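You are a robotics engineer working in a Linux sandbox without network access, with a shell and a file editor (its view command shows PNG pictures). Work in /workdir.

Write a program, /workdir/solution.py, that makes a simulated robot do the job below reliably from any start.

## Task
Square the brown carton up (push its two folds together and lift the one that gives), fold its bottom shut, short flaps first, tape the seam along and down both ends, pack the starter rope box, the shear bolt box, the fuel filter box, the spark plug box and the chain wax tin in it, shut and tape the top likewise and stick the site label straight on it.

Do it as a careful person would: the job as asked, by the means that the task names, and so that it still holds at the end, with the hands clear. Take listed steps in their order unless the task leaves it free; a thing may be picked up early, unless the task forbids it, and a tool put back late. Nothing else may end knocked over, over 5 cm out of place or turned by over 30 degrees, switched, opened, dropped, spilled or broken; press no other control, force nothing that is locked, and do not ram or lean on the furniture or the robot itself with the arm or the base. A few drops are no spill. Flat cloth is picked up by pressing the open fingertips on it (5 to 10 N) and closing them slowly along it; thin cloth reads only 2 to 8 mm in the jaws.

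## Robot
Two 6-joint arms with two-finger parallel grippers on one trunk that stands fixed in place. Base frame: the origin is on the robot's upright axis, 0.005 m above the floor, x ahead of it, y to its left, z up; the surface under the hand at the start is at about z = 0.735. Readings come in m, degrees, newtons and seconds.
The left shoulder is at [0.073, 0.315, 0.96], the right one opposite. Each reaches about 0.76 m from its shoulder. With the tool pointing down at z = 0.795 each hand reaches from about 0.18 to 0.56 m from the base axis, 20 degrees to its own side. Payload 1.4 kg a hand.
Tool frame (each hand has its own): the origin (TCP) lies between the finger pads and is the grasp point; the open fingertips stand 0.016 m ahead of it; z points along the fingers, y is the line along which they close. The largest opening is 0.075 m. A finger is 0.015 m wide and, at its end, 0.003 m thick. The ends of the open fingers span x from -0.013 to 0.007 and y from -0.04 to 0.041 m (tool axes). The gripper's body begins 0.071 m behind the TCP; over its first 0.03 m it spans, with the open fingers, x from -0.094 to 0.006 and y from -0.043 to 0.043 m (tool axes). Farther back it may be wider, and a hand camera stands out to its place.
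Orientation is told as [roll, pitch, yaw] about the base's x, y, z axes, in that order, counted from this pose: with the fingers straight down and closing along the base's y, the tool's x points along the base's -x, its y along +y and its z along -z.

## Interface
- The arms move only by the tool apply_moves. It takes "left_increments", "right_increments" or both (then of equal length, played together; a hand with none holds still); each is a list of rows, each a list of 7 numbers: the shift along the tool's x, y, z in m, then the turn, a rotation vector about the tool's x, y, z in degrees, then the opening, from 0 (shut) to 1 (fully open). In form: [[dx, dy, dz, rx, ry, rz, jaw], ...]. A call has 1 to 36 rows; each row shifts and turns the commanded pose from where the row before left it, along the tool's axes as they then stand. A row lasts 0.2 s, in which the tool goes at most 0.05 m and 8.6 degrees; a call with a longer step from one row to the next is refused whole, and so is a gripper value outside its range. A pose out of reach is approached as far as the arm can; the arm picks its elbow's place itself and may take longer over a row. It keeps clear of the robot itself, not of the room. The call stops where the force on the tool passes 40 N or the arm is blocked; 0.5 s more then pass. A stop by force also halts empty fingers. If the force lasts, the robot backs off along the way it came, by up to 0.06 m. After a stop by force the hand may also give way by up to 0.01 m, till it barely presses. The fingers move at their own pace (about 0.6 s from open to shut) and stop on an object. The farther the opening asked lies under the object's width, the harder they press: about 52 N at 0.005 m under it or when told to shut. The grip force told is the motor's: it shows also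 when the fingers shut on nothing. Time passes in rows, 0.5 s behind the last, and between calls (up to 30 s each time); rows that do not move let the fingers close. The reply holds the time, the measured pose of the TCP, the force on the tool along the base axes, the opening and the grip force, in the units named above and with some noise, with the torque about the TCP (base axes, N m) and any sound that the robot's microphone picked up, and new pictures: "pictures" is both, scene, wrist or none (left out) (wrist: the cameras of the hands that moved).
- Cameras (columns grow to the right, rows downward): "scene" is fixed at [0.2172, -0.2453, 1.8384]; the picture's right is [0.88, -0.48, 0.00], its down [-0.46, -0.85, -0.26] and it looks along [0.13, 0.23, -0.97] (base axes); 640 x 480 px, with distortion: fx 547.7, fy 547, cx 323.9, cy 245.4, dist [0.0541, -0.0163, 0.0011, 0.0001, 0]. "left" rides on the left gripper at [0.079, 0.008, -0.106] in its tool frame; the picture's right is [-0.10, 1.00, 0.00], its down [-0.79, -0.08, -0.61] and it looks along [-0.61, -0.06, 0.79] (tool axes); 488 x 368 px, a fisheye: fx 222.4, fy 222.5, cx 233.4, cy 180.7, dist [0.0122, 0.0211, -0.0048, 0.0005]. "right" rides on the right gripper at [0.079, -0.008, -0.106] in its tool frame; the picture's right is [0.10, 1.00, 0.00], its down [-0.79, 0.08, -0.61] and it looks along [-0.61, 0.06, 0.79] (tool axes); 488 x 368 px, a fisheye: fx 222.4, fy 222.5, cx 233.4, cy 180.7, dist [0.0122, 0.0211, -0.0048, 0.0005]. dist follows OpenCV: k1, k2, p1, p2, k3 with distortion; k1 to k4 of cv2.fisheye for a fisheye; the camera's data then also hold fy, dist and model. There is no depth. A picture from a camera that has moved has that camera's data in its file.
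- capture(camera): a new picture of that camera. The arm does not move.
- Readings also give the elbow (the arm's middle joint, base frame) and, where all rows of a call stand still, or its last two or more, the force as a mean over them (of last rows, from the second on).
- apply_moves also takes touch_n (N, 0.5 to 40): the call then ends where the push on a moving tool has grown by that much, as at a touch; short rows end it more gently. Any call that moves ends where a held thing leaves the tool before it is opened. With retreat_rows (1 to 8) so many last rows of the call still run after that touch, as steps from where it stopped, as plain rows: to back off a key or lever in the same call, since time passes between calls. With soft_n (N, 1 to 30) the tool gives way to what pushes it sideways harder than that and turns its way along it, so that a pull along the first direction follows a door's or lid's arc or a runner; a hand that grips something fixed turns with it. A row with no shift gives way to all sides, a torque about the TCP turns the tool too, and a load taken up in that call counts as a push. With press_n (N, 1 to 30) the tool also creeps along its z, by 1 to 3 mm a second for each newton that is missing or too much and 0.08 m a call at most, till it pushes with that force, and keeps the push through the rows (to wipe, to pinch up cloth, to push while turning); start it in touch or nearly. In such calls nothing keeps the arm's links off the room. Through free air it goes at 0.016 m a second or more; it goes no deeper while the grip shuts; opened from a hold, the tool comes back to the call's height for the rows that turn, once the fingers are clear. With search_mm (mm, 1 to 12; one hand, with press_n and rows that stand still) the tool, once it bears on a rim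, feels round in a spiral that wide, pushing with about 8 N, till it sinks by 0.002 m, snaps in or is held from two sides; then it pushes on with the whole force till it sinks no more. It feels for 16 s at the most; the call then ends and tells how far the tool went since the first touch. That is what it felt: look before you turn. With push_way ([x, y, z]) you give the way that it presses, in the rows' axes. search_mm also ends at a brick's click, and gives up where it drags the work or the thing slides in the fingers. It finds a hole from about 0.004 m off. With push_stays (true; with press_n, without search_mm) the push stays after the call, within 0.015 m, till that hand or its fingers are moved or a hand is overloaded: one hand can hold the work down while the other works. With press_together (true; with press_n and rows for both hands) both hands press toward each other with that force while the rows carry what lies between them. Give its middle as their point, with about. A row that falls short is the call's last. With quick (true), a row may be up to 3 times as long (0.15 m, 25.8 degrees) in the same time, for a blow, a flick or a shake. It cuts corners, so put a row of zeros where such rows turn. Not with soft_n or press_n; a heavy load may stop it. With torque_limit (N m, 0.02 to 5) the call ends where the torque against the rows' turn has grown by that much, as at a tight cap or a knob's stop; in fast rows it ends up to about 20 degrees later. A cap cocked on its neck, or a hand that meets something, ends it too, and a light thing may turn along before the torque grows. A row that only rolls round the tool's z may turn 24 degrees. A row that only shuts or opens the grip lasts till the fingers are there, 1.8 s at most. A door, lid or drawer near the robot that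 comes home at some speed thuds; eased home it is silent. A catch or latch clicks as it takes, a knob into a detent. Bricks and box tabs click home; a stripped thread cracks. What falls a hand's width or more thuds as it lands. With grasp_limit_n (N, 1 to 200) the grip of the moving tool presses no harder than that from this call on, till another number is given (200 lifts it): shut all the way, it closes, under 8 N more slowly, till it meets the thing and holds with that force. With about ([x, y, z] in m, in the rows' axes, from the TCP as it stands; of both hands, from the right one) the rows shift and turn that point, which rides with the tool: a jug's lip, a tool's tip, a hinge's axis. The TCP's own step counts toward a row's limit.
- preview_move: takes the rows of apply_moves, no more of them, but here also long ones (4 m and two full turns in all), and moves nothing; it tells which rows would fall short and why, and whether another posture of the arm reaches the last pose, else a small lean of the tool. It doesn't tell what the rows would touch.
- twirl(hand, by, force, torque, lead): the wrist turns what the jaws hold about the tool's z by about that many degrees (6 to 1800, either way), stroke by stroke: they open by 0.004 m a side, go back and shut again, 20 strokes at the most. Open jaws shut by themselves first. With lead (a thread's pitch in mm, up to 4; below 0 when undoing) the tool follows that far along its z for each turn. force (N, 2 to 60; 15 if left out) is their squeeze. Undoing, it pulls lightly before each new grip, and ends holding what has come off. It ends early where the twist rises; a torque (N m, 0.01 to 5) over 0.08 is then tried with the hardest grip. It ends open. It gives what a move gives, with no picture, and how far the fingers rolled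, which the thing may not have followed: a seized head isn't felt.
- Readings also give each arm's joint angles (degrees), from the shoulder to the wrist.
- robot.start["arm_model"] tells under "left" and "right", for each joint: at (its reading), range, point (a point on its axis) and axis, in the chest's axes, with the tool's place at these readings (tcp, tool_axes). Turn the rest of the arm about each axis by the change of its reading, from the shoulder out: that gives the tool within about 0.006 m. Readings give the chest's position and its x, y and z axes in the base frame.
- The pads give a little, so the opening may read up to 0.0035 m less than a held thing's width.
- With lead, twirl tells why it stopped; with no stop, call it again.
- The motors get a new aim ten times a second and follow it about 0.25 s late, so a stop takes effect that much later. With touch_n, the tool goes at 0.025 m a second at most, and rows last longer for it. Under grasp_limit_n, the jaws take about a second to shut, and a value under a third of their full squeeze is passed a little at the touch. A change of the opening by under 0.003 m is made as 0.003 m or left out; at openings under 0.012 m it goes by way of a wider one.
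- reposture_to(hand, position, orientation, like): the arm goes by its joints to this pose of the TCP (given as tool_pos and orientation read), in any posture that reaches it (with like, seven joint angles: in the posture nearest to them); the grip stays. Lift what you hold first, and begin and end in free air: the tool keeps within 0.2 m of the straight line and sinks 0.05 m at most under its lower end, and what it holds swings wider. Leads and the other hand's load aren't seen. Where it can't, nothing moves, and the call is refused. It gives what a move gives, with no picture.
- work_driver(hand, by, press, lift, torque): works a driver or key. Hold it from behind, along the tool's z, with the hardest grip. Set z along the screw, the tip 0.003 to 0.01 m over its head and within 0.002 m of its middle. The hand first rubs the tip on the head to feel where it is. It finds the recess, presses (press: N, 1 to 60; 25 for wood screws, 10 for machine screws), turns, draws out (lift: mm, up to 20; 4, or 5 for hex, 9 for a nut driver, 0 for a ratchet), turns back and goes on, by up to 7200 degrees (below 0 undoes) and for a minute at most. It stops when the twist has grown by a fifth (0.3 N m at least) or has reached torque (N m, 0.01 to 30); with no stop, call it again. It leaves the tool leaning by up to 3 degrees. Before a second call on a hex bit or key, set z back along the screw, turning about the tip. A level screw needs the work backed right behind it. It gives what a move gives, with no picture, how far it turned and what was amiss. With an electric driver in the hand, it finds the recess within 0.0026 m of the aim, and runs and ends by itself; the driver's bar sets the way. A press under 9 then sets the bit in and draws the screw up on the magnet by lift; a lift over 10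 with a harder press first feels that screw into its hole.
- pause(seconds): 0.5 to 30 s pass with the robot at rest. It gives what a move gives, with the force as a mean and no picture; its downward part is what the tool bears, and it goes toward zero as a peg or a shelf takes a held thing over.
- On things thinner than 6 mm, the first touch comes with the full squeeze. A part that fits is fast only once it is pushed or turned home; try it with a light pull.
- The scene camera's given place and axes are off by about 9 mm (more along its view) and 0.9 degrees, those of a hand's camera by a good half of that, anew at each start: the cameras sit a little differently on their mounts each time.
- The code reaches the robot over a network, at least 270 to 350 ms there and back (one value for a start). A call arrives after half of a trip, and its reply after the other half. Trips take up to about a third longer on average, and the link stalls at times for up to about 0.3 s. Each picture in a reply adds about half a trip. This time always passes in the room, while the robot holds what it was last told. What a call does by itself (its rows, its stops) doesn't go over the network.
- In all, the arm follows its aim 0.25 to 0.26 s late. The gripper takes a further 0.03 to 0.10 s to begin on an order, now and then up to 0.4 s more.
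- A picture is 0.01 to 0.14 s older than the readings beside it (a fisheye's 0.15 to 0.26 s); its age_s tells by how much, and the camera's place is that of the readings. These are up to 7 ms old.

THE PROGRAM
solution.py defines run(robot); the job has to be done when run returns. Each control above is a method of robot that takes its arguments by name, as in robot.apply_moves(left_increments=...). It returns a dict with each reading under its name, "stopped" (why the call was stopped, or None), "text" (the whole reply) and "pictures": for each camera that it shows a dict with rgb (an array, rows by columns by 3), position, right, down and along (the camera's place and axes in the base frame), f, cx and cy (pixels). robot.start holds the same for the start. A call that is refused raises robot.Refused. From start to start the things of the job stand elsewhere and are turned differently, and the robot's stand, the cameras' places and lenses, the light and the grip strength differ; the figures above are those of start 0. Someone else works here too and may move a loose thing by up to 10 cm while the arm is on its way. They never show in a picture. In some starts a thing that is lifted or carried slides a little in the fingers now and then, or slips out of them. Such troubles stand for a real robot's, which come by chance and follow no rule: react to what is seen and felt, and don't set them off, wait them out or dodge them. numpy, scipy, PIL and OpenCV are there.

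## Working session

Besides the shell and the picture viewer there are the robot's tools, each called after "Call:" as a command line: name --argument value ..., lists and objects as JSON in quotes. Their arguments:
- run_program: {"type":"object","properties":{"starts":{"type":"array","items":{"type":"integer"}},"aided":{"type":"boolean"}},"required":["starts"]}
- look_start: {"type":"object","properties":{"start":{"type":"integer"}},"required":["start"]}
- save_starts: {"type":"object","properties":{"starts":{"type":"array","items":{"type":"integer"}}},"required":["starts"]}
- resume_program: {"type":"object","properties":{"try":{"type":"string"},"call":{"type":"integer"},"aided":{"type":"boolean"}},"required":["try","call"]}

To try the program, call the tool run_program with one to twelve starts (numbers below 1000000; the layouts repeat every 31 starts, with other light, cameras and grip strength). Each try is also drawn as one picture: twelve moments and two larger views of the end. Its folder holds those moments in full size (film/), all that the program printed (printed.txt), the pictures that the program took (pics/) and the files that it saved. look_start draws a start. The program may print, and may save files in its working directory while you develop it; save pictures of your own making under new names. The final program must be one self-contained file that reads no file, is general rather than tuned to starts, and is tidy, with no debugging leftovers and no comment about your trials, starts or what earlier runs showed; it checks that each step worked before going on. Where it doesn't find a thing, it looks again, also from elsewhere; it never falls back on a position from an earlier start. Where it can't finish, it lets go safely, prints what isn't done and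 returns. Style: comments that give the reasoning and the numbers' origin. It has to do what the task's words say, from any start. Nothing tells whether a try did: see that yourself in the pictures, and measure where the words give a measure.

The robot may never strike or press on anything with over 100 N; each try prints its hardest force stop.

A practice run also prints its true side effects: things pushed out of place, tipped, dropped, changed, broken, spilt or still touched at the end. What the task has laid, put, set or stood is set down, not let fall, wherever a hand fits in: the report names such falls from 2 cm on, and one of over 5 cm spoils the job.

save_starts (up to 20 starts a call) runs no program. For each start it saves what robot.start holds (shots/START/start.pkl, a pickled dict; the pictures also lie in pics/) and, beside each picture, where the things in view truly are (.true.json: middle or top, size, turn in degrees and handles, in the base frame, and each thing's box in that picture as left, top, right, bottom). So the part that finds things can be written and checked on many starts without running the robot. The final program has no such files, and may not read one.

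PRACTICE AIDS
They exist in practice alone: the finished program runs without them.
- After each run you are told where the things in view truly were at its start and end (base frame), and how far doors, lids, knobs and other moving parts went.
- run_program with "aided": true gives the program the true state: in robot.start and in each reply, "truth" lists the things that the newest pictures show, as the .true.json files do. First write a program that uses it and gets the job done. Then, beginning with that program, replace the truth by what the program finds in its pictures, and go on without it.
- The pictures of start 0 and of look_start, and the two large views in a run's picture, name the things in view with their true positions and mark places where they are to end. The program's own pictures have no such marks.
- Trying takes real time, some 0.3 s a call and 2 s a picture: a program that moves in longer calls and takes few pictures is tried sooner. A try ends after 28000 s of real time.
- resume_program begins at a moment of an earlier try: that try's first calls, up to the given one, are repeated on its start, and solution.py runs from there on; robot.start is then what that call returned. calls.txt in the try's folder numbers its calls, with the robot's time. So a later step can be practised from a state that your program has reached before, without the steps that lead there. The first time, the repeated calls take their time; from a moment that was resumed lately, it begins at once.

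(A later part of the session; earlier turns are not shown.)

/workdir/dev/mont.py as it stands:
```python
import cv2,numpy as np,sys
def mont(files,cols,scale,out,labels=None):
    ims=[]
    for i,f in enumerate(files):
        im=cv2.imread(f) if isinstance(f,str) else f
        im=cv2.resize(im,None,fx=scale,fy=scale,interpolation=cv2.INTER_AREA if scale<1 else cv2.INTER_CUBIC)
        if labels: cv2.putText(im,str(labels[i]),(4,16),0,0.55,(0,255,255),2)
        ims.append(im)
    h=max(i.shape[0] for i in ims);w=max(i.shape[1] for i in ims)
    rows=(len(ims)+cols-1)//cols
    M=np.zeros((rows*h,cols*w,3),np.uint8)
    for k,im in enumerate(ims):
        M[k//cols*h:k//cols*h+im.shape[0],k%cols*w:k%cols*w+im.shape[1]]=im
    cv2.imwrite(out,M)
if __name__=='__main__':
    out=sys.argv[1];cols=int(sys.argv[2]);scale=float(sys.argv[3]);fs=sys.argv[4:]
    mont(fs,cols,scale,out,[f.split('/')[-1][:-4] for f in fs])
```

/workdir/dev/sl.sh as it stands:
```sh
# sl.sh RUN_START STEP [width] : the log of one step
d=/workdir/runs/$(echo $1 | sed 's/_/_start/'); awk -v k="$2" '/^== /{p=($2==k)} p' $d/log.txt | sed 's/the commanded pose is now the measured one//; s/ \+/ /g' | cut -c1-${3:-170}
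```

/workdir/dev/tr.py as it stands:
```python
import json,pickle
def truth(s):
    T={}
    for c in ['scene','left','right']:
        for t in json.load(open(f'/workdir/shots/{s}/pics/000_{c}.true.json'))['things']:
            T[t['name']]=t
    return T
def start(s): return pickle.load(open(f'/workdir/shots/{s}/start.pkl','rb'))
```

```bash
cd /workdir && cat src/l_taping.py && sh dev/sl.sh 149_161 2 200 | head -60
```

```text
# ---------------------------------------------------------------- taping

TAB = 0.046  # the leaflet shows the tape about this far down each end
RIPS = 11  # for the whole strip: a rip is heard for about every 3 cm, and a snap where it parts
Stroke = namedtuple("Stroke", "start far_wall onto_top first_part along to_edge round_edge near_wall tab_end cut away")
# The gun's slant from the upright has to keep its side plate off the far edge, which a skew helps,
# and its blade and roll off the near one. With cost: the slants at both walls, and the skew.
GUN_TILTS = [((far - 12) / 1500 + (48 - near) / 2000, (far, near, skew))
             for far, skew in ((12, 8), (15, 11), (18, 14)) for near in (48, 43)]


def stroke_for(top, seat, far, near, skew):
    """The roller's way up the far wall, along the seam and down the near wall, where the gun is
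    tilted until the blade bites. Pushing round a corner, it would slip back; so it goes free there.
    The tape takes some 5 N to unwind, which holds the roller back by up to 2 cm."""
    def at(x, z, slant, yaw=0.0, push=(0, 0)):
        attitude = turn(Z, yaw) @ turn(X, 90) @ turn(Z, slant - 90) @ inv(seat)
        return touching(top, [x, 0, z], attitude, apply(seat, ROLLER), [push[0], 0, push[1]], None)

    wall, level = LONG / 2 + CARD + ROLLER_RADIUS, CARD + ROLLER_RADIUS - 0.002
    over = 22 + (far - 12) * 1.5
    steep = min(over - 2, 24)  # keeps the handle 2 cm from the left hand
    tab_end = [at(-wall - 0.002, -TAB, near, 7, (5, 0))] * 2
    return Stroke(
        [off(at(wall + 0.016, 0.045, over + 5, -skew), -0.1 * top[:3, 1]), at(wall + 0.016, 0, far + 6, -skew),
         at(wall + 0.014, -TAB, far + 3, -skew), at(wall - 0.002, -TAB, far, -skew),
         *[at(wall - 0.002, -TAB, far, -skew, (-6.5, 0))] * 2],
        [at(wall - 0.002, -0.025, far + 1, -skew, (-6.5, 0)), at(wall - 0.002, -0.005, far + 5, -skew, (-6, 0)),
         at(wall, 0.006, far + 8, -skew / 2), at(wall, level + 0.012, over + 6)],
        [at(0.087, level + 0.012, over + 2), at(0.086, level, over + 2),
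         *[at(0.086, level, over + 2, 0, (0, -5))] * 2],
        [at(0.055, level, steep, 0, (0, -10)), at(0.068, level, steep)],
        [at(0.055, level, steep, 0, (0, -10)), at(-0.095, level, near, 0, (0, -10))],
        [at(-0.104, level, near, 0, (0, -8)), at(-0.104, level, near)],
        [at(-wall - 0.01, level + 0.004, near, 3), at(-wall - 0.012, -0.018, near, 7),
         *[at(-wall - 0.002, -0.014, near + 4, 7, (2, 0))] * 2],  # a wall met early stands the gun up
        [at(-wall - 0.002, -0.012, near, 7, (4.5, 0)), *tab_end],
        tab_end,
        [at(-wall, -TAB, 34, 3, (5, 0)), at(-wall - 0.005, -TAB - 0.003, 22, 0, (4, 0))],
        [at(-wall - 0.005, -TAB, 22), at(-wall - 0.03, -TAB, 22), at(-wall - 0.025, 0.04, 32)])


def shutting_paths(top):
    """The open fingers land on both long flaps and close as they press them down."""
    for yaw, pitch in [*itertools.product((-40, -30, -50), (40, 48)), (-30, 32)]:
        def at(angle, force, height=0.0):
            y, z = apply(turn(X, angle), [0, CARD, 0.06])[1:]
            gap = min((SHORT + 2 * y - 0.003) / cos(yaw), OPENING)
            return touching(top, [-0.062, 0, z + height - 0.003], hand(0 * Z, yaw, pitch), [0.006, 0, TIP], -force * Z, gap)
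        yield (abs(yaw + 40) + abs(pitch - 40)) / 5000, [
            at(48, 0, 0.05), at(48, 0), *(at(angle, (angle - 48) / 4) for angle in range(55, 91, 7)), at(90, 20)]


def steadying_paths(top):
    """A fingertip bears on the taped part of the left flap."""
    for yaw, pitch in itertools.product((-75, -60, -90, -45), (38, 48, 28)):
        def at(height, force=0):
            return touching(top, [0.025, 0.045, CARD + height - 0.003], hand(0 * Z, yaw, pitch), [0.006, 0, TIP], -force * Z)
        yield (abs(yaw + 75) + abs(pitch - 38)) / 5000, [off(at(0.05), 0.05 * top[:3, 1]), at(0.02), at(0), at(0, 20)]


def stroke_paths(top, seat):
    return [(cost, sum(stroke_for(top, seat, *tilt), [])) for cost, tilt in GUN_TILTS]


def taping_needs(bench, height):
    top, load = shift(z=height), bench.gun.as_load(Gun.grasp(), np.eye(4))
    return [Need(bench.right, stroke_paths(top, load.seat), load),
            Need(bench.left, list(shutting_paths(top))), Need(bench.left, list(steadying_paths(top)))]


def colours_across(view, top, line, offsets):
    """The logarithms of the colours at some distances to the left of a line, where they all show."""
    pixels = view.project(apply(top, [line + y * Y for y in offsets]))
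    return np.log(sample(cv2.blur(view.rgb, (3, 3)), pixels) + 1.0)[:, sample(unhidden(view), pixels).all(0)]


def seam_is_covered(bench):
    """The tape is a much deeper brown than the card beside it, or paler where it shines."""
    views = bench.views_of(bench.carton.top[:3, 3], [bench.left], 0.3, 15)
    bench.find(bench.carton, views)
    seam = np.linspace([-0.1, 0, CARD], [0.1, 0, CARD], 11)
    blue = colours_across(views[0], bench.carton.top, seam, (-0.048, -0.012, 0.012, 0.048))[..., 2]
    deeper = blue[[0, 3]].mean(0) - blue[1:3].min(0)
    LOG('  seam', (100 * deeper).astype(int))
    return (np.abs(deeper) > 0.08).sum() >= len(deeper) / 2


def tab_is_down(bench, end):
    """Look at an end wall from the left. If the hand cannot, the sounds have to be trusted."""
    arm, carton = bench.left, bench.carton.at(ahead(bench.carton.pose))
    tab = np.array([[end * (LONG / 2 + CARD), 0, CARD - down] for down in (0.012, 0.03)])
    middle, across = apply(carton.top, tab.mean(0)), yaw_of(carton.pose) - 90
    blocks = bench.obstacles() + bench.other_arm(arm)
    aims = [((1 - sin(slant) * sin(pitch) + distance + abs(aside) / 400) / 100,
             Aim(hand(middle, across - end * slant, pitch) @ turn(Z, roll) @ shift(z=-distance)
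                 @ turn(Y, aside) @ turn(X, -22) @ inv(arm.mount)))
            for slant, pitch, distance, roll, aside in itertools.product(
                (22, 32, 45), (45, 57, 70), (0.19, 0.25, 0.32), range(0, 360, 20), range(-40, 41, 20))]
    aim = rate(aims, lambda aim: room(arm, [aim], blocks) - 0.012).option
    if aim is None:
        LOG('  no view of end', end)
        return True
    bench.travel({arm: aim})
    views = bench.look([arm])
    carton.refit(views)
    browner = colours_across(views[0], carton.top, tab, (-0.012, 0.012, 0.048)) @ [1, 0, -1]
    LOG('  tab #%d' % G.n, (100 * (browner[:2].max(0) - browner[2])).astype(int))
    return (browner[:2].max(0) - browner[2] > 0.15).all()  # the tape has about 0.5 more


def tape_seam(bench):
    """The left hand holds the flaps shut and the carton still while the right one runs the gun."""
    left, right = bench.arms
    carton = bench.carton
    needs = taping_needs(bench, carton.top[2, 3])
    if room_at(ahead(carton.pose), needs, bench.fixtures()) <= 0:
        bring(bench, LENGTHWISE, needs)
    make_way(bench, [], ahead(carton.pose), needs, bench.goods)
    blocks = bench.obstacles(carton, bench.gun)
    take_for(bench, bench.gun, lambda load: best_room(right, stroke_paths(ahead(carton.top), load.seat), blocks, load))

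    def gun_tilt():
        return choose(GUN_TILTS, lambda tilt: room(right, sum(stroke_for(ahead(carton.top), right.load.seat, *tilt), []), blocks),
                      "run the tape gun")

    shut = bench.reach_for(carton, lambda: {
        left: choose_path(left, shutting_paths(ahead(carton.top)), blocks, "hold the flaps shut"),
        right: stroke_for(ahead(carton.top), right.load.seat, *gun_tilt()).start})[left]
    gauge(bench, right)
    top, tilt = ahead(carton.top), gun_tilt()
    steady = choose_path(left, steadying_paths(top), blocks, "hold the carton")

    def roll(part, feel=0 * Z, dodges=(), leeway=0.015):
        """Do a part of the stroke. Where it ends against the carton, that tells its place. If it ends
        too high or low, the roller has met an edge, and the part is done again a little aside."""
        nonlocal top
        heard = bench.move({right: getattr(stroke_for(top, right.load.seat, *tilt), part)}, speed=0.045)["heard"]
        LOG('  ', part, heard.count("rip"), "snap" in heard, STATE(bench, [right]), TRUE()[-28:])
        if dodges and not -0.015 < right.miss[2] < leeway:
            top = top @ shift(dodges[0])
            return heard + roll(part, feel, dodges[1:], leeway)
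        if norm(right.miss) > 0.04:
            raise Failed("the tape gun is held up")
        top = top @ shift(*feel * (right.miss @ top[:3, :3]))
        return heard

    bench.move({left: shut}, speed=0.05, grasp_limit_n=200)
    LOG('   shut', tilt, STATE(bench, [left]), TRUE())
    top = shift(*left.miss[:2] * (not carton.taped)) @ top  # by the flaps it drags the carton along
    first = roll("start", X, [0.012]) + roll("far_wall")
    middle = roll("onto_top", Z, [-0.012]) + roll("first_part")
    if "rip" not in middle:
        raise Failed("the tape has not caught on the carton")
    carton.become(carton.shut())
    way_out = [(0, 0, 0), (-0.005, 0, 0.013), (-0.015, 0.1, 0.02)]
    bench.move({left: [*(off(shut[-1], top[:3, :3] @ way) for way in way_out), steady[0]]})
    middle += roll("along")
    bench.move({left: steady}, speed=0.06)
    middle += roll("to_edge") + roll("round_edge", X, [-0.012] * 2, 0.003)
    last = roll("near_wall", X)
    if (first + middle + last).count("rip") < RIPS:
        top = top @ shift(z=-0.012)
        last += roll("tab_end")
    last += roll("cut") + roll("away")
    bench.move({left: steady[::-1]})
    if not seam_is_covered(bench):
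        raise Failed("a part of the seam is bare")
    if (first.count("rip") < 2 or (first + middle + last).count("rip") < RIPS - 1
            or "snap" in middle or "snap" not in last):
        raise Failed("the tape has not run from end to end in one piece")
    if not all(tab_is_down(bench, end) for end in (1, -1)):
        raise Failed("the tape does not go down both ends")


def lay_gun_down(bench, anywhere):
    """Back to where it lay, give or take a little; for the time being, another place will do."""
    gun, carton = bench.gun, bench.carton
    places = [(np.hypot(x, y) / 5, gun.home @ shift(x, y)) for x, y in itertools.product((0, -0.015, 0.015), repeat=2)]
    load = gun.as_load(gun.grasp(), np.eye(4))
    homeward = swept_by(gun.arm, lowering(gun.home, load), load)
    if anywhere:
        places += [(cost + AMPLE, pose) for cost, pose in parking_places(bench, gun)]
    elif distance_to(homeward, balls_on(carton.blocks())) < -0.004:
        bring(bench, LENGTHWISE, [], label_needs(bench, carton.top[2, 3]), homeward)
    put(bench, gun, places)
    astray = change_of(gun.home, gun.pose)
    if not anywhere and (norm(astray[:3]) > 0.033 or norm(astray[3:]) > 18):
        raise Failed("the tape gun is not back in its place")
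== 2 stand it on end #57 t=178 cpu=34
 fit #59 carton [ 0.342 -0.17 ] [-82 85 0 1 1 2] m0.71 1008 d[-1 0 1] lw=86 brown=[0.349, -0.163] -83
 fit #61 carton [ 0.442 -0.196] [-119 76 0 1 0 2] m0.73 903 d[2 4 1] lw=77 brown=[0.459, -0.181] -119
 FAILED #61 there is no room to tip the carton
 FAILED #63 there is no room to square the carton up
 FAILED #65 there is no room to square the carton up
 became 0.895
 fit #69 carton [ 0.443 -0.194] [-119 77 1 1 -1 -1] m0.89 1594 d[0 0 0] lw=77 brown=[0.459, -0.181] -119
 FAILED #69 there is no room to square the carton up
 FAILED #71 there is no room to square the carton up
 FAILED #73 there is no room to square the carton up
needed:1258 <- choose_path:1275 <- <lambda>:1493 <- reach_for:1475 <- reach_for_carton:1492 <- square_up:1903 <- stand_up:2724 <- persist:1548 <- run:2872
 > fail #76 t=232 |l e[ 0 0 -1] 0d F[0 0 1] g74 |r e[0 0 1] 0d F[ 1 0 -1] g74 lw=77 brown=[0.459, -0.181] -119
```

```bash
cd /workdir && for s in 6 37 68 99 130 161; do ls -d runs/*_start$s 2>/dev/null; done; sh dev/sl.sh 149_161 1 200 | head -30; sh dev/sl.sh 149_150 9 200 | head -40
```

```text
runs/042_start6
runs/043_start6
runs/044_start6
runs/045_start6
runs/046_start6
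runs/047_start6
runs/048_start6
runs/049_start6
runs/050_start6
runs/051_start6
runs/052_start6
runs/053_start6
runs/054_start6
runs/055_start6
runs/117_start6
runs/118_start6
runs/119_start6
runs/120_start6
runs/121_start6
runs/122_start6
runs/123_start6
runs/130_start37
runs/131_start37
runs/137_start68
runs/141_start99
runs/142_start99
runs/143_start99
runs/145_start130
runs/149_start161
== 1 square the carton up #18 t=45 cpu=14
 slide [-0.04 0.025 -0. ]
 park fuel filter box
 fit #20 fuel filter box [0.384 0.079] [125] m1.00 336 d[2 0 0] 
 take fuel filter box |l e[-1 0 -3] 0d F[ 1 -1 3] g39
 down |l e[-1 -1 3] 0d F[ 0 -1 5] g39
 fit #28 fuel filter box [0.382 0.369] [47] m1.00 336 d[0 2 0] 
 fit #30 carton [ 0.335 -0.202] [-89 0 1 0 1 1] m0.97 1228 d[2 1 1] brown=[0.339, -0.128] -89
 fit #32 carton [ 0.352 -0.176] [-87 1 1 0 1 1] m0.94 1016 d[ -6 -14 2] brown=[0.352, -0.103] -87
 slide [-0.02 0. -0. ]
 fit #34 carton [ 0.352 -0.177] [-87 0 1 0 1 1] m0.93 1220 d[ 0 -1 0] brown=[0.352, -0.103] -87
 fit #36 carton [ 0.352 -0.159] [-87 1 1 0 1 1] m0.99 929 d[ 1 -2 1] brown=[0.352, -0.085] -87
 slide [ 0. 0. -0.]
 park spark plug box
 fit #38 spark plug box [0.297 0.1 ] [90] m1.00 390 d[ 3 -1 0] 
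 take spark plug box |l e[-3 -1 -3] 0d F[0 0 2] g25
 down |l e[-1 -1 2] 0d F[1 1 2] g25
 fit #46 spark plug box [0.506 0.37 ] [-27] m1.00 373 d[2 2 0] 
 fit #48 carton [ 0.349 -0.159] [-87 1 1 0 1 2] m0.93 976 d[-3 0 0] brown=[0.352, -0.085] -87
gave True 14 |l e[ 0 2 -3] 1d F[-1 10 12] g0 |r e[-10 16 -3] 4d F[ 1 -12 5] g39
 fit #57 carton [ 0.343 -0.17 ] [-84 84 0 0 1 2] m0.86 767 d[-10 6 3] lw=86 brown=[0.349, -0.163] -83
== 9 pack the shear bolt box #176 t=645 cpu=114
 spot [ 0.397 -0.022] -120 0.015 here
 fit #179 shear bolt box [0.427 0.394] [135] m0.99 332 d[ 2 -1 0] 
 take shear bolt box |l e[-4 0 -5] 0d F[ 0 -1 0] g47
 fit #186 carton [ 0.398 -0.022] [-121 89 3 3 -1 2] m0.91 618 d[ 1 0 -1] fbf=90 lw=91 brown=[0.337, 0.013] 61
 gauge #187 shear bolt box [-3.281 5.156 1.37 ] 1 190.1 False
 FAILED #187 the left hand cannot reach that far
 fit #194 carton [ 0.398 -0.021] [-121 89 3 3 -1 3] m0.87 660 d[0 1 0] fbf=90 lw=91 brown=[0.337, 0.013] 61
 gauge #195 shear bolt box [ 0.99 -0.852 -0.523] 1 203.1 False
 FAILED #195 the left hand cannot reach that far
 fit #200 carton [ 0.399 -0.023] [-121 89 2 3 -1 3] m0.83 683 d[ 1 -1 0] fbf=90 lw=91 brown=[0.337, 0.013] 61
 gauge #201 shear bolt box [-1.107 1.208 0.302] 1 203.3 False
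 FAILED #201 the left hand cannot reach that far
 became 0.7264
 fit #205 carton [ 0.394 -0.018] [-117 88 2 3 -1 3] m0.73 535 d[0 0 0] lbf=90 lw=91 brown=[0.337, 0.013] 61
 fit #209 carton [ 0.398 -0.023] [-120 88 3 3 0 3] m0.88 587 d[ 4 -4 -3] fbf=90 lw=91 brown=[0.337, 0.013] 61
 gauge #210 shear bolt box [ 0.953 -1.098 -0.224] 1 202.8 False
 down |l e[-6 5 -1] 2d F[-1 3 7] g47
rope[ 5 37 12] y-1 t0; bolt[ 0 35 39] y0 t0; 0.6755995
```

```bash
cd /workdir && cat src/b_motion.py src/m_packing.py
```

```text
# ---------------------------------------------------------------- moving the arms

# The joints give like springs (degrees per N m, from 80 and 10 N m per radian), and friction makes
# them trail their command by TRAIL. Unseen by the motors, the links bend by a further 7 % of that
# give and the gears have a little play. All this is fed forward, so that a hand gets to where it
# is sent and pushes there with the force that is asked.
GIVE = np.degrees(1 / np.array([80, 80, 80, 10, 10, 10]))
TRAIL = np.array([0.2, 0.68, 0.6, 0.46, 0.41, 0.37])
BEND, PLAY = 0.07 * GIVE, 0.12
SWEEP = np.array([1.7, 1.7, 1.4, 1, 1, 1])  # how far a degree of each joint moves the hand
NO_FORCE = np.zeros(3)
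FINGERTIP = TIP * Z

# Where a hand is to go: the tool's pose, the jaws' gap (None keeps it), the force that it is to
# exert there and the point of the tool frame that exerts it.
Aim = namedtuple("Aim", "pose gap force at", defaults=(None, NO_FORCE, FINGERTIP))
# What a hand carries: its weight, and its centre of mass, pose and shape in the tool frame.
Load = namedtuple("Load", "thing weight centre seat blocks balls",
                  defaults=(None, 0.0, FINGERTIP, None, (), np.zeros((0, 4))))


class Arm(Chain):
    """One arm: what it was last told, what it reads, and how its readings are off."""

    def __init__(self, name, reply):
        super().__init__(SIDES[name], 0.74)  # good to a centimetre; the survey measures it
        self.name = name
        self.zero_error = np.zeros(6)
        self.heading = np.zeros(6)  # the way each joint last went, from -1 to 1
        self.load = Load()
        self.read(reply)
        self.command, self.astray = self.read_pose, False  # astray: the command is only a guess
        self.mount = inv(self.read_pose) @ camera_pose(reply["pictures"][name])
        self.aim = Aim(self.links(self.read_joints)[-1], OPENING)
        self.grey = None  # the table's colour in this hand's camera
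        self.motor_aim = self.read_joints

    def read(self, reply):
        self.read_pose = shift(*reply[self.name + "_tool_pos"])
        turned = Rotation.from_euler("xyz", reply[self.name + "_orientation"], degrees=True)
        self.read_pose[:3, :3] = turned.as_matrix() * [-1, 1, -1]
        self.read_joints = np.delete(reply[self.name + "_joint angles"], 2)
        self.gap = reply[self.name + "_finger_gap"]
        self.felt = np.array(reply[self.name + "_force"])

    def strain(self, q, aim):
        """The joint torques from load and push, and the joints' unread bending with them."""
        frames = self.links(q)
        outer = (self.torques(frames, apply(frames[-1], aim.at), -aim.force)
                 + self.torques(frames, apply(frames[-1], self.load.centre),
                           -self.load.weight * Z))
        total = outer + self.own_weight(frames)
        # The play is taken up the way the torque goes; an unloaded link lags behind its motor.
        return outer, BEND * total + PLAY * np.tanh(total * GIVE * 9 - self.heading * 2)

    @property
    def joints(self):
        q = self.read_joints + self.zero_error
        return q + self.strain(q, self.aim)[1]

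    @property
    def pose(self):
        return self.links(self.joints)[-1]

    @property
    def tip(self):
        return apply(self.pose, FINGERTIP)

    @property
    def miss(self):
        """How far the point that it works with is from its aim."""
        return apply(self.pose, self.aim.at) - apply(self.aim.pose, self.aim.at)

    def command_for(self, aim):
        q, margin = self.joints_for(aim.pose)
        if margin < -4:  # more than any zero error could make up for
            raise Failed(f"the {self.name} hand cannot reach that far")
        outer, bent = self.strain(q, aim)
        q = q - self.zero_error - GIVE * outer
        self.heading = np.clip(self.heading + (q - self.motor_aim) / 0.12, -1, 1)
        self.motor_aim = q
        # The elbow is kept a little bent: stretched, it could go over to the other side.
        q = np.clip(q - bent + TRAIL * self.heading, JOINT_LOW + [1, 1, 18, 1, 1, 1], JOINT_HIGH - 1)
        return Chain(self.side).links(q)[-1]

    def increment(self, command, gap):
        row = [*change_of(self.command, command).tolist(), float(gap / OPENING)]
        self.command, self.aim = command, self.aim._replace(gap=gap)
        return row


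def off(aim, way, force=NO_FORCE):
    """An aim moved some way; it pushes only if a force is given."""
    return Aim(shift(*way) @ aim.pose, aim.gap, force, aim.at)


def touching(frame, place, attitude, point=FINGERTIP, force=NO_FORCE, gap=0.0):
    """The aim that puts a point of the fingers at a place, all told in a frame."""
    return Aim(frame @ shift(*place - apply(attitude, point)) @ attitude, gap, frame[:3, :3] @ force,
               np.array(point))


def blend(a, b, share):
    """An aim part of the way from a to b; b's point of action goes along a straight line."""
    at = shift(*b.at)
    return Aim(between(a.pose @ at, b.pose @ at, share) @ inv(at), a.gap if b.gap is None else b.gap,
               a.force + (b.force - a.force) * share, b.at)


def rows_needed(a, b, step, swing):
    change = change_of(a, b)
    return int(max(norm(change[:3]) / step, norm(change[3:]) / swing) + 0.999)


def in_step(paths, speed, rest):
    """Each arm's aims along its path, in rows of 0.2 s; a turn counts as a shift 0.2 m from its
    axis, and a force builds up by 2 N a row at most."""
    ways = {arm: [arm.aim] for arm in paths}
    for k in range(max(map(len, paths.values())) + rest):
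        legs = [(ways[arm][-1], path[min(k, len(path) - 1)]) for arm, path in paths.items()]
        count = max(max(rows_needed(a.pose, b.pose, 0.2 * speed, np.degrees(speed)),
                        int(norm(b.force - a.force) / 2), 1) for a, b in legs)
        for way, (a, b) in zip(ways.values(), legs):
            way += [blend(a, b, (n + 1) / count) for n in range(count)]
    return {arm: way[1:] for arm, way in ways.items()}


def within_limits(rows):
    """Rows of (command, gap) for each arm, with those cut up that are longer than the robot takes."""
    short, last = [], {arm: (arm.command, None) for arm in rows[0]}
    for row in rows:
        parts = max(1, *(rows_needed(last[arm][0], row[arm][0], 0.049, 8.5) for arm in row))
        short += [{arm: (between(last[arm][0], command, (n + 1) / parts), gap)
                   for arm, (command, gap) in row.items()} for n in range(parts)]
        last = row
    return short


def eased(routes):
    """Joint angles, row by row, along lines from each arm's aim through its route."""
    routes = {arm: np.array([arm.joints_for(arm.aim.pose)[0], *route]) for arm, route in routes.items()}
    along = {arm: np.r_[0, np.cumsum(norm(np.diff(route, axis=0) * SWEEP))]
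             for arm, route in routes.items()}
    count = int(max(way[-1] for way in along.values()) / 9) + 4
    shares = np.cumsum(np.minimum(np.minimum(np.arange(count) + 1, count - np.arange(count)), 4))
    return {arm: np.transpose([np.interp(shares / shares[-1] * along[arm][-1], along[arm], column)
                               for column in route.T]) for arm, route in routes.items()}


class Rig:
    """The robot with both its arms."""

    def __init__(self, robot):
        self.robot = robot
        self.left, self.right = self.arms = [Arm(name, robot.start) for name in SIDES]

    def call(self, control, **arguments):
        try:
            reply = getattr(self.robot, control)(**arguments)
        except self.robot.Refused as refusal:
            raise Failed(f"{control} was refused: {refusal}") from refusal
        for arm in self.arms:
            arm.read(reply)
        return reply

    def move(self, paths, speed=0.12, rest=0, **options):
        """Take arms through their lists of aims, in step with each other, and then stand still
        for some rows. Returns the last reply, with all that was heard on the way."""
        ways, heard = in_step(paths, speed, rest), ""
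        rows = within_limits([{arm: (arm.command_for(aim), aim.gap) for arm, aim in zip(ways, aims)}
                              for aims in zip(*ways.values())])
        for first in range(0, len(rows), 36):
            part = {arm.name + "_increments": [arm.increment(*row[arm]) for row in rows[first:first + 36]]
                    for arm in paths}
            reply = self.call("apply_moves", **part, **options)
            heard += str(reply.get("heard") or "")
            if reply["stopped"] or any("out of reach" in key for key in reply):
                self.lose_track(self.arms)
                raise Failed(f"a move ended early ({reply['stopped'] or 'out of reach'})")
        for arm, way in ways.items():
            arm.aim = way[-1]
        return dict(reply, heard=heard)

    def lose_track(self, arms):
        """After a broken-off call both hands' commands are unknown; going to the pose as read sets
        one. Near the other arm the robot may refuse that."""
        for arm in arms:
            arm.command, arm.astray = arm.read_pose, True
            angles = Rotation.from_matrix(arm.command[:3, :3] * [-1, 1, -1]).as_euler("xyz", degrees=True)
            with contextlib.suppress(Failed):
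                self.call("reposture_to", hand=arm.name, position=arm.command[:3, 3].tolist(),
                          orientation=angles.tolist())
                arm.astray = False
            arm.aim = Aim(arm.pose, arm.aim.gap)

    def shut(self, arm, grip):
        """Shut the jaws with some force; the reply may come while they still creep."""
        for _ in range(5):
            before = arm.gap
            self.move({arm: [arm.aim._replace(gap=0)]}, grasp_limit_n=grip)
            if before - arm.gap < 0.001:
                return

    def swing(self, ways, gap=None):
        """Take arms through joint angles, one set of them a row."""
        paths = {arm: [Aim(pose, gap) for pose in arm.links(way)[:, -1]] for arm, way in ways.items()}
        self.lose_track([arm for arm in ways if arm.astray])
        self.move(paths, speed=0.5)
        if astray := [arm for arm in ways if arm.astray]:
            self.lose_track(astray)
            self.move({arm: paths[arm][-1:] for arm in astray})

    def look(self, arms=None):
        """New views from the hands' cameras. A picture is up to 0.26 s old and the arm trails by
        as much again, so the arms first stand still."""
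        arms = arms or self.arms
        reply = self.move({arm: [arm.aim] for arm in arms}, pictures="wrist")
        return [View(reply["pictures"][arm.name], arm, self.arms) for arm in arms]


# ---------------------------------------------------------------- packing

# The short flaps sweep both ends of the carton, so everything goes lengthwise into its middle: the
# bolts on the rope at the far wall, the filter at the near wall, the plug between, the tin on top.
# For each: its place across the carton, the height of its foot, and the lean that keeps the wedge of
# the fingers off what is beside them. A leaning box is set on one edge and settles as the jaws open.
SLOTS = {"starter rope box": (0.044, 0, 22), "shear bolt box": (0.049, 0.024, 21),
         "fuel filter box": (-0.051, 0, -22), "spark plug box": (-0.006, 0, 5),
         "chain wax tin": (-0.015, 0.038, -5)}
FLOOR = 1.5 * CARD  # one layer of flaps in the middle, two at the ends


def packing_paths(spot, load):
    """Down through the middle of the carton, and over to the thing's place only near the end.
    High up, the wrist cannot point straight down; between the flaps it must, so a thing that was
    grasped aslant lands on one end and swivels level between the pads. A light push
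    overcomes the rubbing of the flaps."""
    good = load.thing
    across, foot, most = SLOTS[good.name]
    deep = 0.005 * (foot == 0)  # down there, camera and palm then have equal room
    swivel = np.clip(np.degrees(np.arcsin(-load.seat[0, 2])) - 3, 0, 33)
    for half, along, away, lean in itertools.product((0, 180), (0, -0.003, 0.003, -0.006, 0.006), (0, 0.7),
                                                     {most, np.clip(most, -16, 16)}):
        low = foot + FLOOR + good.width / 2 * abs(sin(lean))
        yield abs(along) / 2 + abs(most - lean) / 5000, [
            Aim(spot @ shift(along, across * share, height) @ turn(X, lean * share + away * pitch)
                @ turn(Z, half) @ shift(deep) @ inv(load.seat) @ turn(Y, swivel - pitch),
                good.width + 0.007, -3 * Z * (height == low))
            for height, share, pitch in ((0.21, 0, 20), (0.11, 0, 7), (low + 0.045, 1, 0),
                                         (low + 0.008, 1, 0), (low, 1, 0))]


def packing_needs(goods):
    loads = [good.as_load(good.grasp(), np.eye(4)) for good in goods]
    return [Need(load.thing.arm, [option for option in packing_paths(np.eye(4), load) if option[0] < 0.0015], load)
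            for load in loads]


def pack(bench, good):
    arm, carton = good.arm, bench.carton

    def best_for(load, brush=0.02):
        """The upright flaps give way, most of all at their rims, so the hand may brush them."""
        pliant = carton.at(shift(z=-0.014) @ carton.pose)
        pliant.flaps[:4] = np.minimum(pliant.flaps[:4], 2)
        blocks, walls = bench.fixtures(), pliant.blocks()
        return rate(packing_paths(turned_to(carton.pose, CROSSWISE), load), lambda path: min(
            room(arm, path, blocks, load), (room(arm, path, walls, load) + brush) / 2))

    if good.pose is None or not carton.holds(good.pose):
        if not arm.load.thing:
            later = packing_needs(bench.goods[bench.goods.index(good) + 1:]) + flap_needs(bench, carton.top[2, 3], True)
            hemmed_in = not access_to(good, bench.obstacles(*bench.loose))
            bring(bench, CROSSWISE, packing_needs([good]), later, access_to(good, bench.fixtures()) * hemmed_in)
        # A grasp may brush them 5 mm more than a straight one does. Leaning jaws would tilt the box.
        brush = 0.025 - min(2 * best_for(good.as_load(good.grasp(0), np.eye(4))).room, 0.02)
        take_for(bench, good, lambda load: best_for(load, brush).room if abs(load.seat[1, 1]) > 0.999 else -1)
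        bench.reach_for(carton, lambda: {arm: held(needed(best_for(arm.load).option, f"pack the {good.name}"))})
        gauge(bench, arm)
        path, seat = needed(best_for(arm.load).option, f"pack the {good.name}"), arm.load.seat
        set_down(bench, arm, path)
        views = bench.look([arm])
        LOG(INSIDE(bench), coloured(views, good.colour, apply(path[-1].pose @ seat, good.faces)))
        if coloured(views, good.colour, apply(path[-1].pose @ seat, good.faces)) < -0.3:
            bench.seen_in(good, views)  # hidden by the others, unless it is seen elsewhere
        if not carton.holds(good.pose):
            raise Failed(f"the {good.name} is not in the carton")
    good.pose = None
```

```bash
cd /workdir && cat dev/env.py dev/dry.py dev/hook.py; sed -n 180,212p runs/149_start150/calls.txt | cut -c1-200
```

```text
# exec'd by offline scripts: loads src + helpers
import sys,glob,pickle,time,os,json
sys.path.insert(0,'/workdir/dev')
for _f in sorted(glob.glob('/workdir/src/*.py')): exec(compile(open(_f).read(),_f,'exec'))
from tr import truth,start
from mont import mont
np.set_printoptions(precision=3,suppress=True,linewidth=200)
def load_survey(s,cal=True):
    d=glob.glob('/workdir/runs/042_start%d'%s)[0];st,A=pickle.load(open(d+'/survey.pkl','rb'));arms={}
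    for n,a in A.items():
        arms[n]=Arm(n,start(s));arms[n].__dict__.update({k:x for k,x in a.items() if k!='shoulder'})
    views=[]
    for x in st:
        v=View.__new__(View);v.__dict__.update(x);v.arm=arms[x['arm']];v.states={arms[n]:q for n,q in x['states'].items()};v.loads={};views.append(v)
    arms=list(arms.values())
    if cal:
        for a,(z,m,sh,cl) in zip(arms,pickle.load(open(d+'/cal.pkl','rb'))): a.zero_error=z;a.mount=m;a.shoulder=shift(*sh-.74*Z);a.cloud=cl-.74*Z
    for v in views: v.place()
    for a in arms: a.grey=balance([v for v in views if v.arm is a])
    return views,arms,d
def drawpoly(im,v,P,col,k=1,closed=True):
    P=np.asarray(P,float);Q=np.vstack([np.linspace(a,b,8) for a,b in zip(P,np.roll(P,-1,0))]);uv=v.pixels(apply(inv(v.pose),Q))
    cv2.polylines(im,[np.int32(((uv+.5)*k-.5)*16)],True,col,1,cv2.LINE_AA,4)
def big(v,k): return cv2.resize(v.rgb[...,::-1],None,fx=k,fy=k,interpolation=cv2.INTER_CUBIC)

def outline(im,v,faces,col=(255,0,255)):
    cv2.drawContours(im,cv2.findContours(silhouette(v,faces),cv2.RETR_LIST,cv2.CHAIN_APPROX_NONE)[0],-1,col,1)
class FakeRobot:
    class Refused(Exception): pass
    def __init__(s,n): s.start=start(n)
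def replay_survey(s):
    views,arms,d=load_survey(s,False);b=Bench(FakeRobot(s));b.left,b.right=b.arms=arms;it=iter(views)
    for v in views:v.maps={}
    b.swing=lambda *a,**k:None;b.look=lambda *a:[next(it),next(it)]
    b.survey();del b.swing,b.look;return b,views
def fake_bench(s):
    f='/workdir/dev/benches/%d.pkl'%s
    if os.path.exists(f):
        b=Bench(FakeRobot(s));thaw(b,f);return b
    b=Bench(FakeRobot(s));T=truth(s);z0=[t for t in T.values() if 'box' in t['name']][0]['foot_top_z'][0]
    for a in b.arms: a.shoulder=Chain(a.side,z0).shoulder;a.aim=Aim(a.links(SURVEY[-1])[-1],0);a.gap=0
    I=T['brown carton inside'];b.carton.pose=placed(*I['top'][:2],0,I['yaw'])@shift(.075,.045)
    for t in b.things[2:]:
        n=[k for k in T if k.endswith(t.name)]
        if n: t.pose=placed(*T[n[0]]['centre'][:2],t.height,T[n[0]]['yaw']+90*(t is b.label))
    return b
exec(open('/workdir/dev/freeze.py').read())
def LOG(*a): pass
def DBG(*a): pass
def STATE(*a): return ""
CFG={}
def dry(b,verbose=False):
    "make a bench run without a robot: moves succeed at once, things are where expected"
    global gauge,fit,coloured,colours_across
    b.rows=0
    for t in b.loose:
        if t.arm is None: t.arm=b.right if t is b.gun or t.round else b.left
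    def call(control,**k):
        b.rows+=max([len(v) for n,v in k.items() if n.endswith('increments')]+[0])+4;G.n+=1
        for a in b.arms:
            q=a.joints_for(shift(*.02*unit(a.aim.force)*(norm(a.aim.force)>18))@a.aim.pose)[0];a.read_joints=q-a.zero_error-a.strain(q,a.aim)[1]
            if a.aim.gap>0 or not a.load.blocks: a.gap=a.aim.gap
            if 'grasp_limit_n' in k and a.name+'_increments' in k and a.aim.gap==0:
                t=min([t for t in b.things if t.pose is not None],key=lambda t:distance_to(t.blocks(),np.r_[a.tip,0][None]));a.gap=getattr(t,'width',.003)
        return {'stopped':None,'heard':''}
    def move(paths,speed=.12,rest=0,**k):
        r=Rig.move(b,paths,speed,rest,**k);G.n-=1;b.rows-=4;call('',**k,**{a.name+'_increments':[] for a in paths});f=sys._getframe(1)
        return dict(r,heard='rip rip'+' snap'*('cut' in (f.f_locals.get('part'),f.f_back.f_locals.get('part'))))
    b.move=move;b.call=call;b.look=lambda *a:[None]
    Thing.refit=lambda *a,**k:True;Thing.best_fit=lambda t,*a:Fit(np.r_[t.pose[:2,3],yaw_of(t.pose),getattr(t,'corner',0),getattr(t,'flaps',np.zeros(8))[:4]],1,999,1);gauge=lambda *a:None;coloured=lambda *a:-1;colours_across=lambda v,t,l,o:np.array([[[0,0,abs(y)*20]]*2 for y in o]);fit=lambda *a:Fit(np.zeros(4),1,999,0)
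    return b
def load_views(run,*ns,state=None):
    d=glob.glob('/workdir/runs/%03d_start%s'%tuple(map(int,run.split('_'))))[0];b=Bench(FakeRobot(0));thaw(b,d+'/'+state+'.pkl' if state else sorted(glob.glob(d+'/state*.pkl'))[-1]);arms={a.name:a for a in b.arms};out=[]
    for n in ns:
        for f in sorted(glob.glob(d+'/views/%03d_[lr]*.pkl'%n)):
            x=pickle.load(open(f,'rb'));v=View.__new__(View);v.__dict__.update(x);v.arm=arms[x['arm']];v.states={arms[k]:q for k,q in x['states'].items()};v.loads={arms[k]:Load(None,*q) for k,q in x.get('loads',{}).items()};v.place();out.append(v)
    return b,out
def topview(b,extra=(),k=330):
    im=np.full((int(.95*k),int(1.6*k),3),40,np.uint8)
    def px(P): P=np.asarray(P);return np.int32(np.c_[(.85-P[:,1])*k,(.95-P[:,0])*k])
    def hull(bl): return cv2.convexHull(px(apply(bl[0],np.array(list(itertools.product((-1,1),repeat=3)))*bl[1])))
    if b.table is not None: cv2.fillPoly(im,[px(apply(b.table,TABLE_TOP[0]))],(110,110,110))
    C=dict(white=(230,230,230),card=(100,150,190),gun=(60,60,220),blue=(255,80,0),red=(0,0,255),green=(0,200,0),yellow=(0,230,230),orange=(0,130,255))
    for t in b.things:
        for bl in t.blocks(): cv2.fillPoly(im,[hull(bl)],C[t.colour])
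    for bl in list(extra)+CHEST: cv2.polylines(im,[hull(bl)],True,(255,0,255),1)
    return im
def state(run,k):
    d=glob.glob('/workdir/runs/%03d_start%s'%tuple(map(int,run.split('_'))))[0];b=Bench(FakeRobot(0));thaw(b,d+('/state%02d.pkl'%k if k!='f' else '/fail.pkl'));return b
def watch(b):
    "dry bench that prints the least distance between the arms in two-handed moves"
    m=b.move
    def mv(paths,speed=.12,**k):
        if speed<.2 and max(map(len,paths.values()))>1:
            P={a:paths.get(a,[a.aim]) for a in b.arms};n=max(map(len,P.values()));d=[]
            for i in range(n):
                l,r=(P[a][min(i,len(P[a])-1)] for a in b.arms);A,B=(arm_balls(a.links(a.joints_for(x.pose)[0]),x.gap or 0,a.load) for a,x in zip(b.arms,(l,r)))
                d.append((norm(A[:,None,:3]-B[:,:3])-A[:,3:]-B[:,3]).min())
            if min(d)<.005: print('   arms apart',np.round(np.array(d)*1e3).astype(int))
        return m(paths,speed,**k)
    b.move=mv;return b
def TRUE(*a): return ""
class G: n=0;seen={};truth={}
def INSIDE(*a): return ""
def apart(b,l,r,ld=Load(),who=False):
    A,B=(arm_balls(a.links(a.joints_for(x.pose)[0]),x.gap or 0,L) for a,x,L in zip(b.arms,(l,r),(Load(),ld)));D=norm(A[:,None,:3]-B[:,:3])-A[:,3:]-B[:,3]
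    i,j=np.unravel_index(D.argmin(),D.shape)
    return (int(D.min()*1e3),A[i,3],B[j,3]) if who else int(D.min()*1e3)
def scene_px(p,P):
    R=np.array([p['right'],p['down'],p['along']]);q=(np.asarray(P,float)-p['position'])@R.T;u=q[...,:2]/q[...,2:];r=np.minimum((u**2).sum(-1,keepdims=True),1)
    return u*(1+p['dist'][0]*r+p['dist'][1]*r*r)*[p['f'],p['fy']]+[p['cx'],p['cy']]
def scene_overlay(s,b):
    p=start(s)['pictures']['scene'];im=np.ascontiguousarray(p['rgb'][...,::-1]);z=(.96-b.left.shoulder[2,3])*Z
    for F in (apply(b.table,TABLE_TOP),apply(b.leaflet.pose,LEAFLET_SHEET)): cv2.polylines(im,[np.int32(scene_px(p,rims(F)[0]+z))],True,(255,0,255),2)
    return im
def sent(a,x):
    q=a.joints_for(x.pose)[0];return x._replace(pose=a.links(q+GIVE*a.torques(a.links(q),apply(x.pose,x.at),x.force))[-1])
# dry.py BENCH|RUN_START:K [last]  : dry run of STEPS
exec(open('/workdir/dev/env.py').read())
import traceback
V=os.environ.get('V')
def LOG(*a):
    if V or a[0].strip() in('park','regrasp','slide','draw'): print('     ',*a)
for src in sys.argv[1].split(','):
    k0=int(src.split(':')[1]) if ':' in src else 1
    b=watch(dry(state(src.split(':')[0],k0) if ':' in src else fake_bench(int(src))));out=[];print('#',src);G.n=0
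    for k,(n,f,*a) in list(enumerate(STEPS))[k0:int(sys.argv[2]) if len(sys.argv)>2 else 99]:
        t=time.time();p=b.carton.pose
        try: f(b,*a)
        except Failed as e:
            print('FAIL',k,n,e,' <- '.join('%s:%d'%(x.name,x.lineno) for x in traceback.extract_tb(e.__traceback__)[:0:-1]));freeze(b,'/tmp/dryfail.pkl');cv2.imwrite('/workdir/v/a.png',topview(b));break
        out.append('%d:%.0fs'%(k,time.time()-t)+('' if np.allclose(p,b.carton.pose) else '(%.2f %.2f %d)'%(*b.carton.pose[:2,3],yaw_of(b.carton.pose))))
        if V: print(out[-1])
    print(' '.join(out),'calls',G.n,'secs',b.rows//5,flush=True)

# ======== dev hook
np.set_printoptions(precision=3,suppress=True,linewidth=220)
class G: n=0;t=0;b=None;f=None;truth={};seen={};views=[]
def LOG(*a):
    if G.f is None: G.f=open('log.txt','w')
    print(*['%.4g'%x if isinstance(x,float) else x for x in a],file=G.f,flush=True)
def TRUE():
    S=G.seen
    return ' '.join('%s=%d'%(''.join(w[0] for w in n.split()),t['now']) for n,t in sorted(S.items()) if 'now' in t and abs(t['now'])>2 and n not in('back wall','right wall'))+''.join(' %s=%s %d'%(n[:5],S[n]['centre'][:2],S[n]['yaw']) for n in ('brown carton',) if n in S)
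def STATE(b,arms=None):
    return ' '.join('|%s e%s %.0fd F%s g%d'%(a.name[0],((apply(a.pose,a.aim.at)-apply(a.aim.pose,a.aim.at))*1e3).round().astype(int),norm(change_of(a.pose,a.aim.pose)[3:]),a.felt.round().astype(int),a.gap*1e3) for a in arms or b.arms)
def DBG(tag,level=1):
    b=G.b
    if level<=CFG.get('dbg',1):
        r=_call(b,'apply_moves',**{a.name+'_increments':[[0]*6+[float(a.aim.gap/OPENING)]] for a in b.arms},pictures=CFG.get('cams','both'))
        for a in b.arms:
            if a.name in r['pictures']: View(r['pictures'][a.name],a,b.arms)
    LOG('  >',tag,'#%d t=%.0f'%(G.n,G.t),STATE(b),TRUE())
_call0=Rig.call
def _call(s,control,**k):
    G.n+=1
    r=_call0(s,control,**k);G.t=r['t']
    G.seen={t['name'].replace('brown carton ',''):t for t in r.get('truth',[])};G.truth.update(G.seen)
    odd={a:v for a,v in r.items() if not a.startswith(('left_','right_','chest','left joints','right joints','stopped ')) and a not in('t','text','truth','pictures','stops so far') and v}
    if 'scene' in (r.get('pictures') or {}): os.makedirs('views',exist_ok=True);pickle.dump(dict(r['pictures']['scene']),open('views/%03d_scene.pkl'%G.n,'wb'))
    if odd and list(odd)!=['heard'] or 'thud' in str(odd): LOG('  !! #%d'%G.n,odd,STATE(s))
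    return r
Rig.call=_call
_move=Rig.move
def _mv(s,paths,speed=.12,rest=0,**k):
    n=CFG.get('split',0);L=max(map(len,paths.values()))
    if not n or speed>.2 or L<=n: return _move(s,paths,speed,rest,**k)
    h=''
    for i in range(0,L,n):
        r=_move(s,{a:p[i:i+n] or p[-1:] for a,p in paths.items()},speed,rest*(i+n>=L),**k);h+=r['heard'];DBG('%d/%d'%(min(i+n,L),L))
    return dict(r,heard=h)
Rig.move=_mv
_vinit=View.__init__
def _vi(s,*a):
    _vinit(s,*a);s.n=G.n;os.makedirs('views',exist_ok=True)
    pickle.dump(dict(s.__dict__,arm=s.arm.name,loads={a.name:tuple(x)[1:] for a,x in s.loads.items()},states={a.name:x for a,x in s.states.items()}),open('views/%03d_%s.pkl'%(G.n,s.arm.name),'wb'))
View.__init__=_vi
_acc=Thing.accept
def _ac(s,f):
    old=s.pose;r=_acc(s,f)
    if G.n>18 or not r: LOG('  fit #%d'%G.n,s.name,'' if r else 'NO',f.values[:2],np.round(f.values[2:]).astype(int),'m%.2f %d'%(f.match,f.shown),'' if old is None else 'd%s'%np.round(np.r_[(f.values[:2]-old[:2,3])*1e3,wrap(f.values[2]-yaw_of(old))]).astype(int),TRUE() if s.name=='carton' else '')
    return r
Thing.accept=_ac
_finit=Failed.__init__
def _fi(s,*a):
    _finit(s,*a);LOG('  FAILED #%d'%G.n,*a);G.lost=getattr(G,'lost',0)+('nowhere' in a[0])
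    if G.lost>1: raise KeyError('lost')
Failed.__init__=_fi
def run(robot):
    import traceback
    first=0;src=CFG.get('src')
    if src:
        class R0: start=pickle.load(open('/workdir/shots/0/start.pkl','rb'))
        b=Bench(R0);b.robot=robot;m=thaw(b,src);G.n=m['n'];first=CFG['first'];G.truth=m.get('truth',{})
    else: b=Bench(robot)
    G.b=b
    try:
        for k,(name,step,*ar) in enumerate(STEPS):
            if k<first: continue
            freeze(b,'state%02d.pkl'%k,n=G.n,truth=G.truth)
            if k>=CFG.get('stop',99): break
            LOG('== %d %s #%d t=%.0f cpu=%.0f'%(k,name,G.n,G.t,time.process_time()));persist(step,b,*ar)
        else: freeze(b,'state%02d.pkl'%(k+1),n=G.n,truth=G.truth)
        if 'extra' in globals(): extra(b);freeze(b,'state99.pkl',n=G.n,truth=G.truth)
        LOG('== END #%d t=%.0f'%(G.n,G.t))
    except Exception as e:
        LOG(traceback.format_exc() if not isinstance(e,Failed) and getattr(G,"lost",0)<2 else ' <- '.join('%s:%d'%(x.name,x.lineno) for x in traceback.extract_tb(e.__traceback__)[::-1]));freeze(b,'fail.pkl',n=G.n,truth=G.truth);print('FAIL',e)
        CFG['dbg']=9;DBG('fail')
def peek(b,arm,P,ways):
    for yaw,pitch,d in ways:
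        aim=Aim(hand(P,yaw,pitch)@turn(Y,-20)@shift(z=-d)@turn(Y,20)@shift(*FINGERTIP-arm.mount[:3,3]),0)
        if room(arm,[aim],b.obstacles()+b.other_arm(arm))>.005: b.travel({arm:aim});b.look([arm]);LOG('peek',G.n,yaw,pitch,d);return
    LOG('no peek')
def INSIDE(b):
    if 'brown carton' not in G.truth: return ''
    c=G.truth['brown carton'];F=placed(*c['centre'][:2],0,c['yaw'])@shift(y=-.077);F=F@turn(Z,180*(F[0,1]<0));z=.96-b.left.shoulder[2,3]
    return ' '.join('%s%s y%d t%s;'%(g.name.split()[1],(apply(inv(F),np.array(t['centre'])-z*Z)*1e3).round().astype(int),wrap(t['yaw']-c['yaw'],180),t.get('tilt','')) for g in b.goods for t in [G.seen.get(g.name)] if t and norm(np.array(t['centre'][:2])-F[:2,3])<.13)
180 663.5 s apply_moves
181 665.9 s apply_moves
182 666.9 s apply_moves
183 668.7 s apply_moves
184 670.7 s apply_moves
185 676.3 s apply_moves
186 677.3 s apply_moves
187 678.8 s apply_moves
188 680.9 s apply_moves
189 681.9 s apply_moves
190 683.9 s apply_moves
191 685.4 s reposture_to
192 693.4 s apply_moves
193 694.6 s apply_moves
194 695.7 s apply_moves
195 697.1 s apply_moves
196 698.4 s apply_moves
197 699.4 s apply_moves
198 701.5 s apply_moves
199 709.3 s apply_moves
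200 710.3 s apply_moves
201 711.7 s apply_moves
202 713.9 s apply_moves
203 714.9 s apply_moves
204 718.9 s apply_moves
205 719.9 s apply_moves
206 725.0 s apply_moves
207 733.2 s apply_moves
208 734.6 s apply_moves
209 735.6 s apply_moves
210 737.0 s apply_moves
211 742.4 s apply_moves
212 746.9 s apply_moves
```

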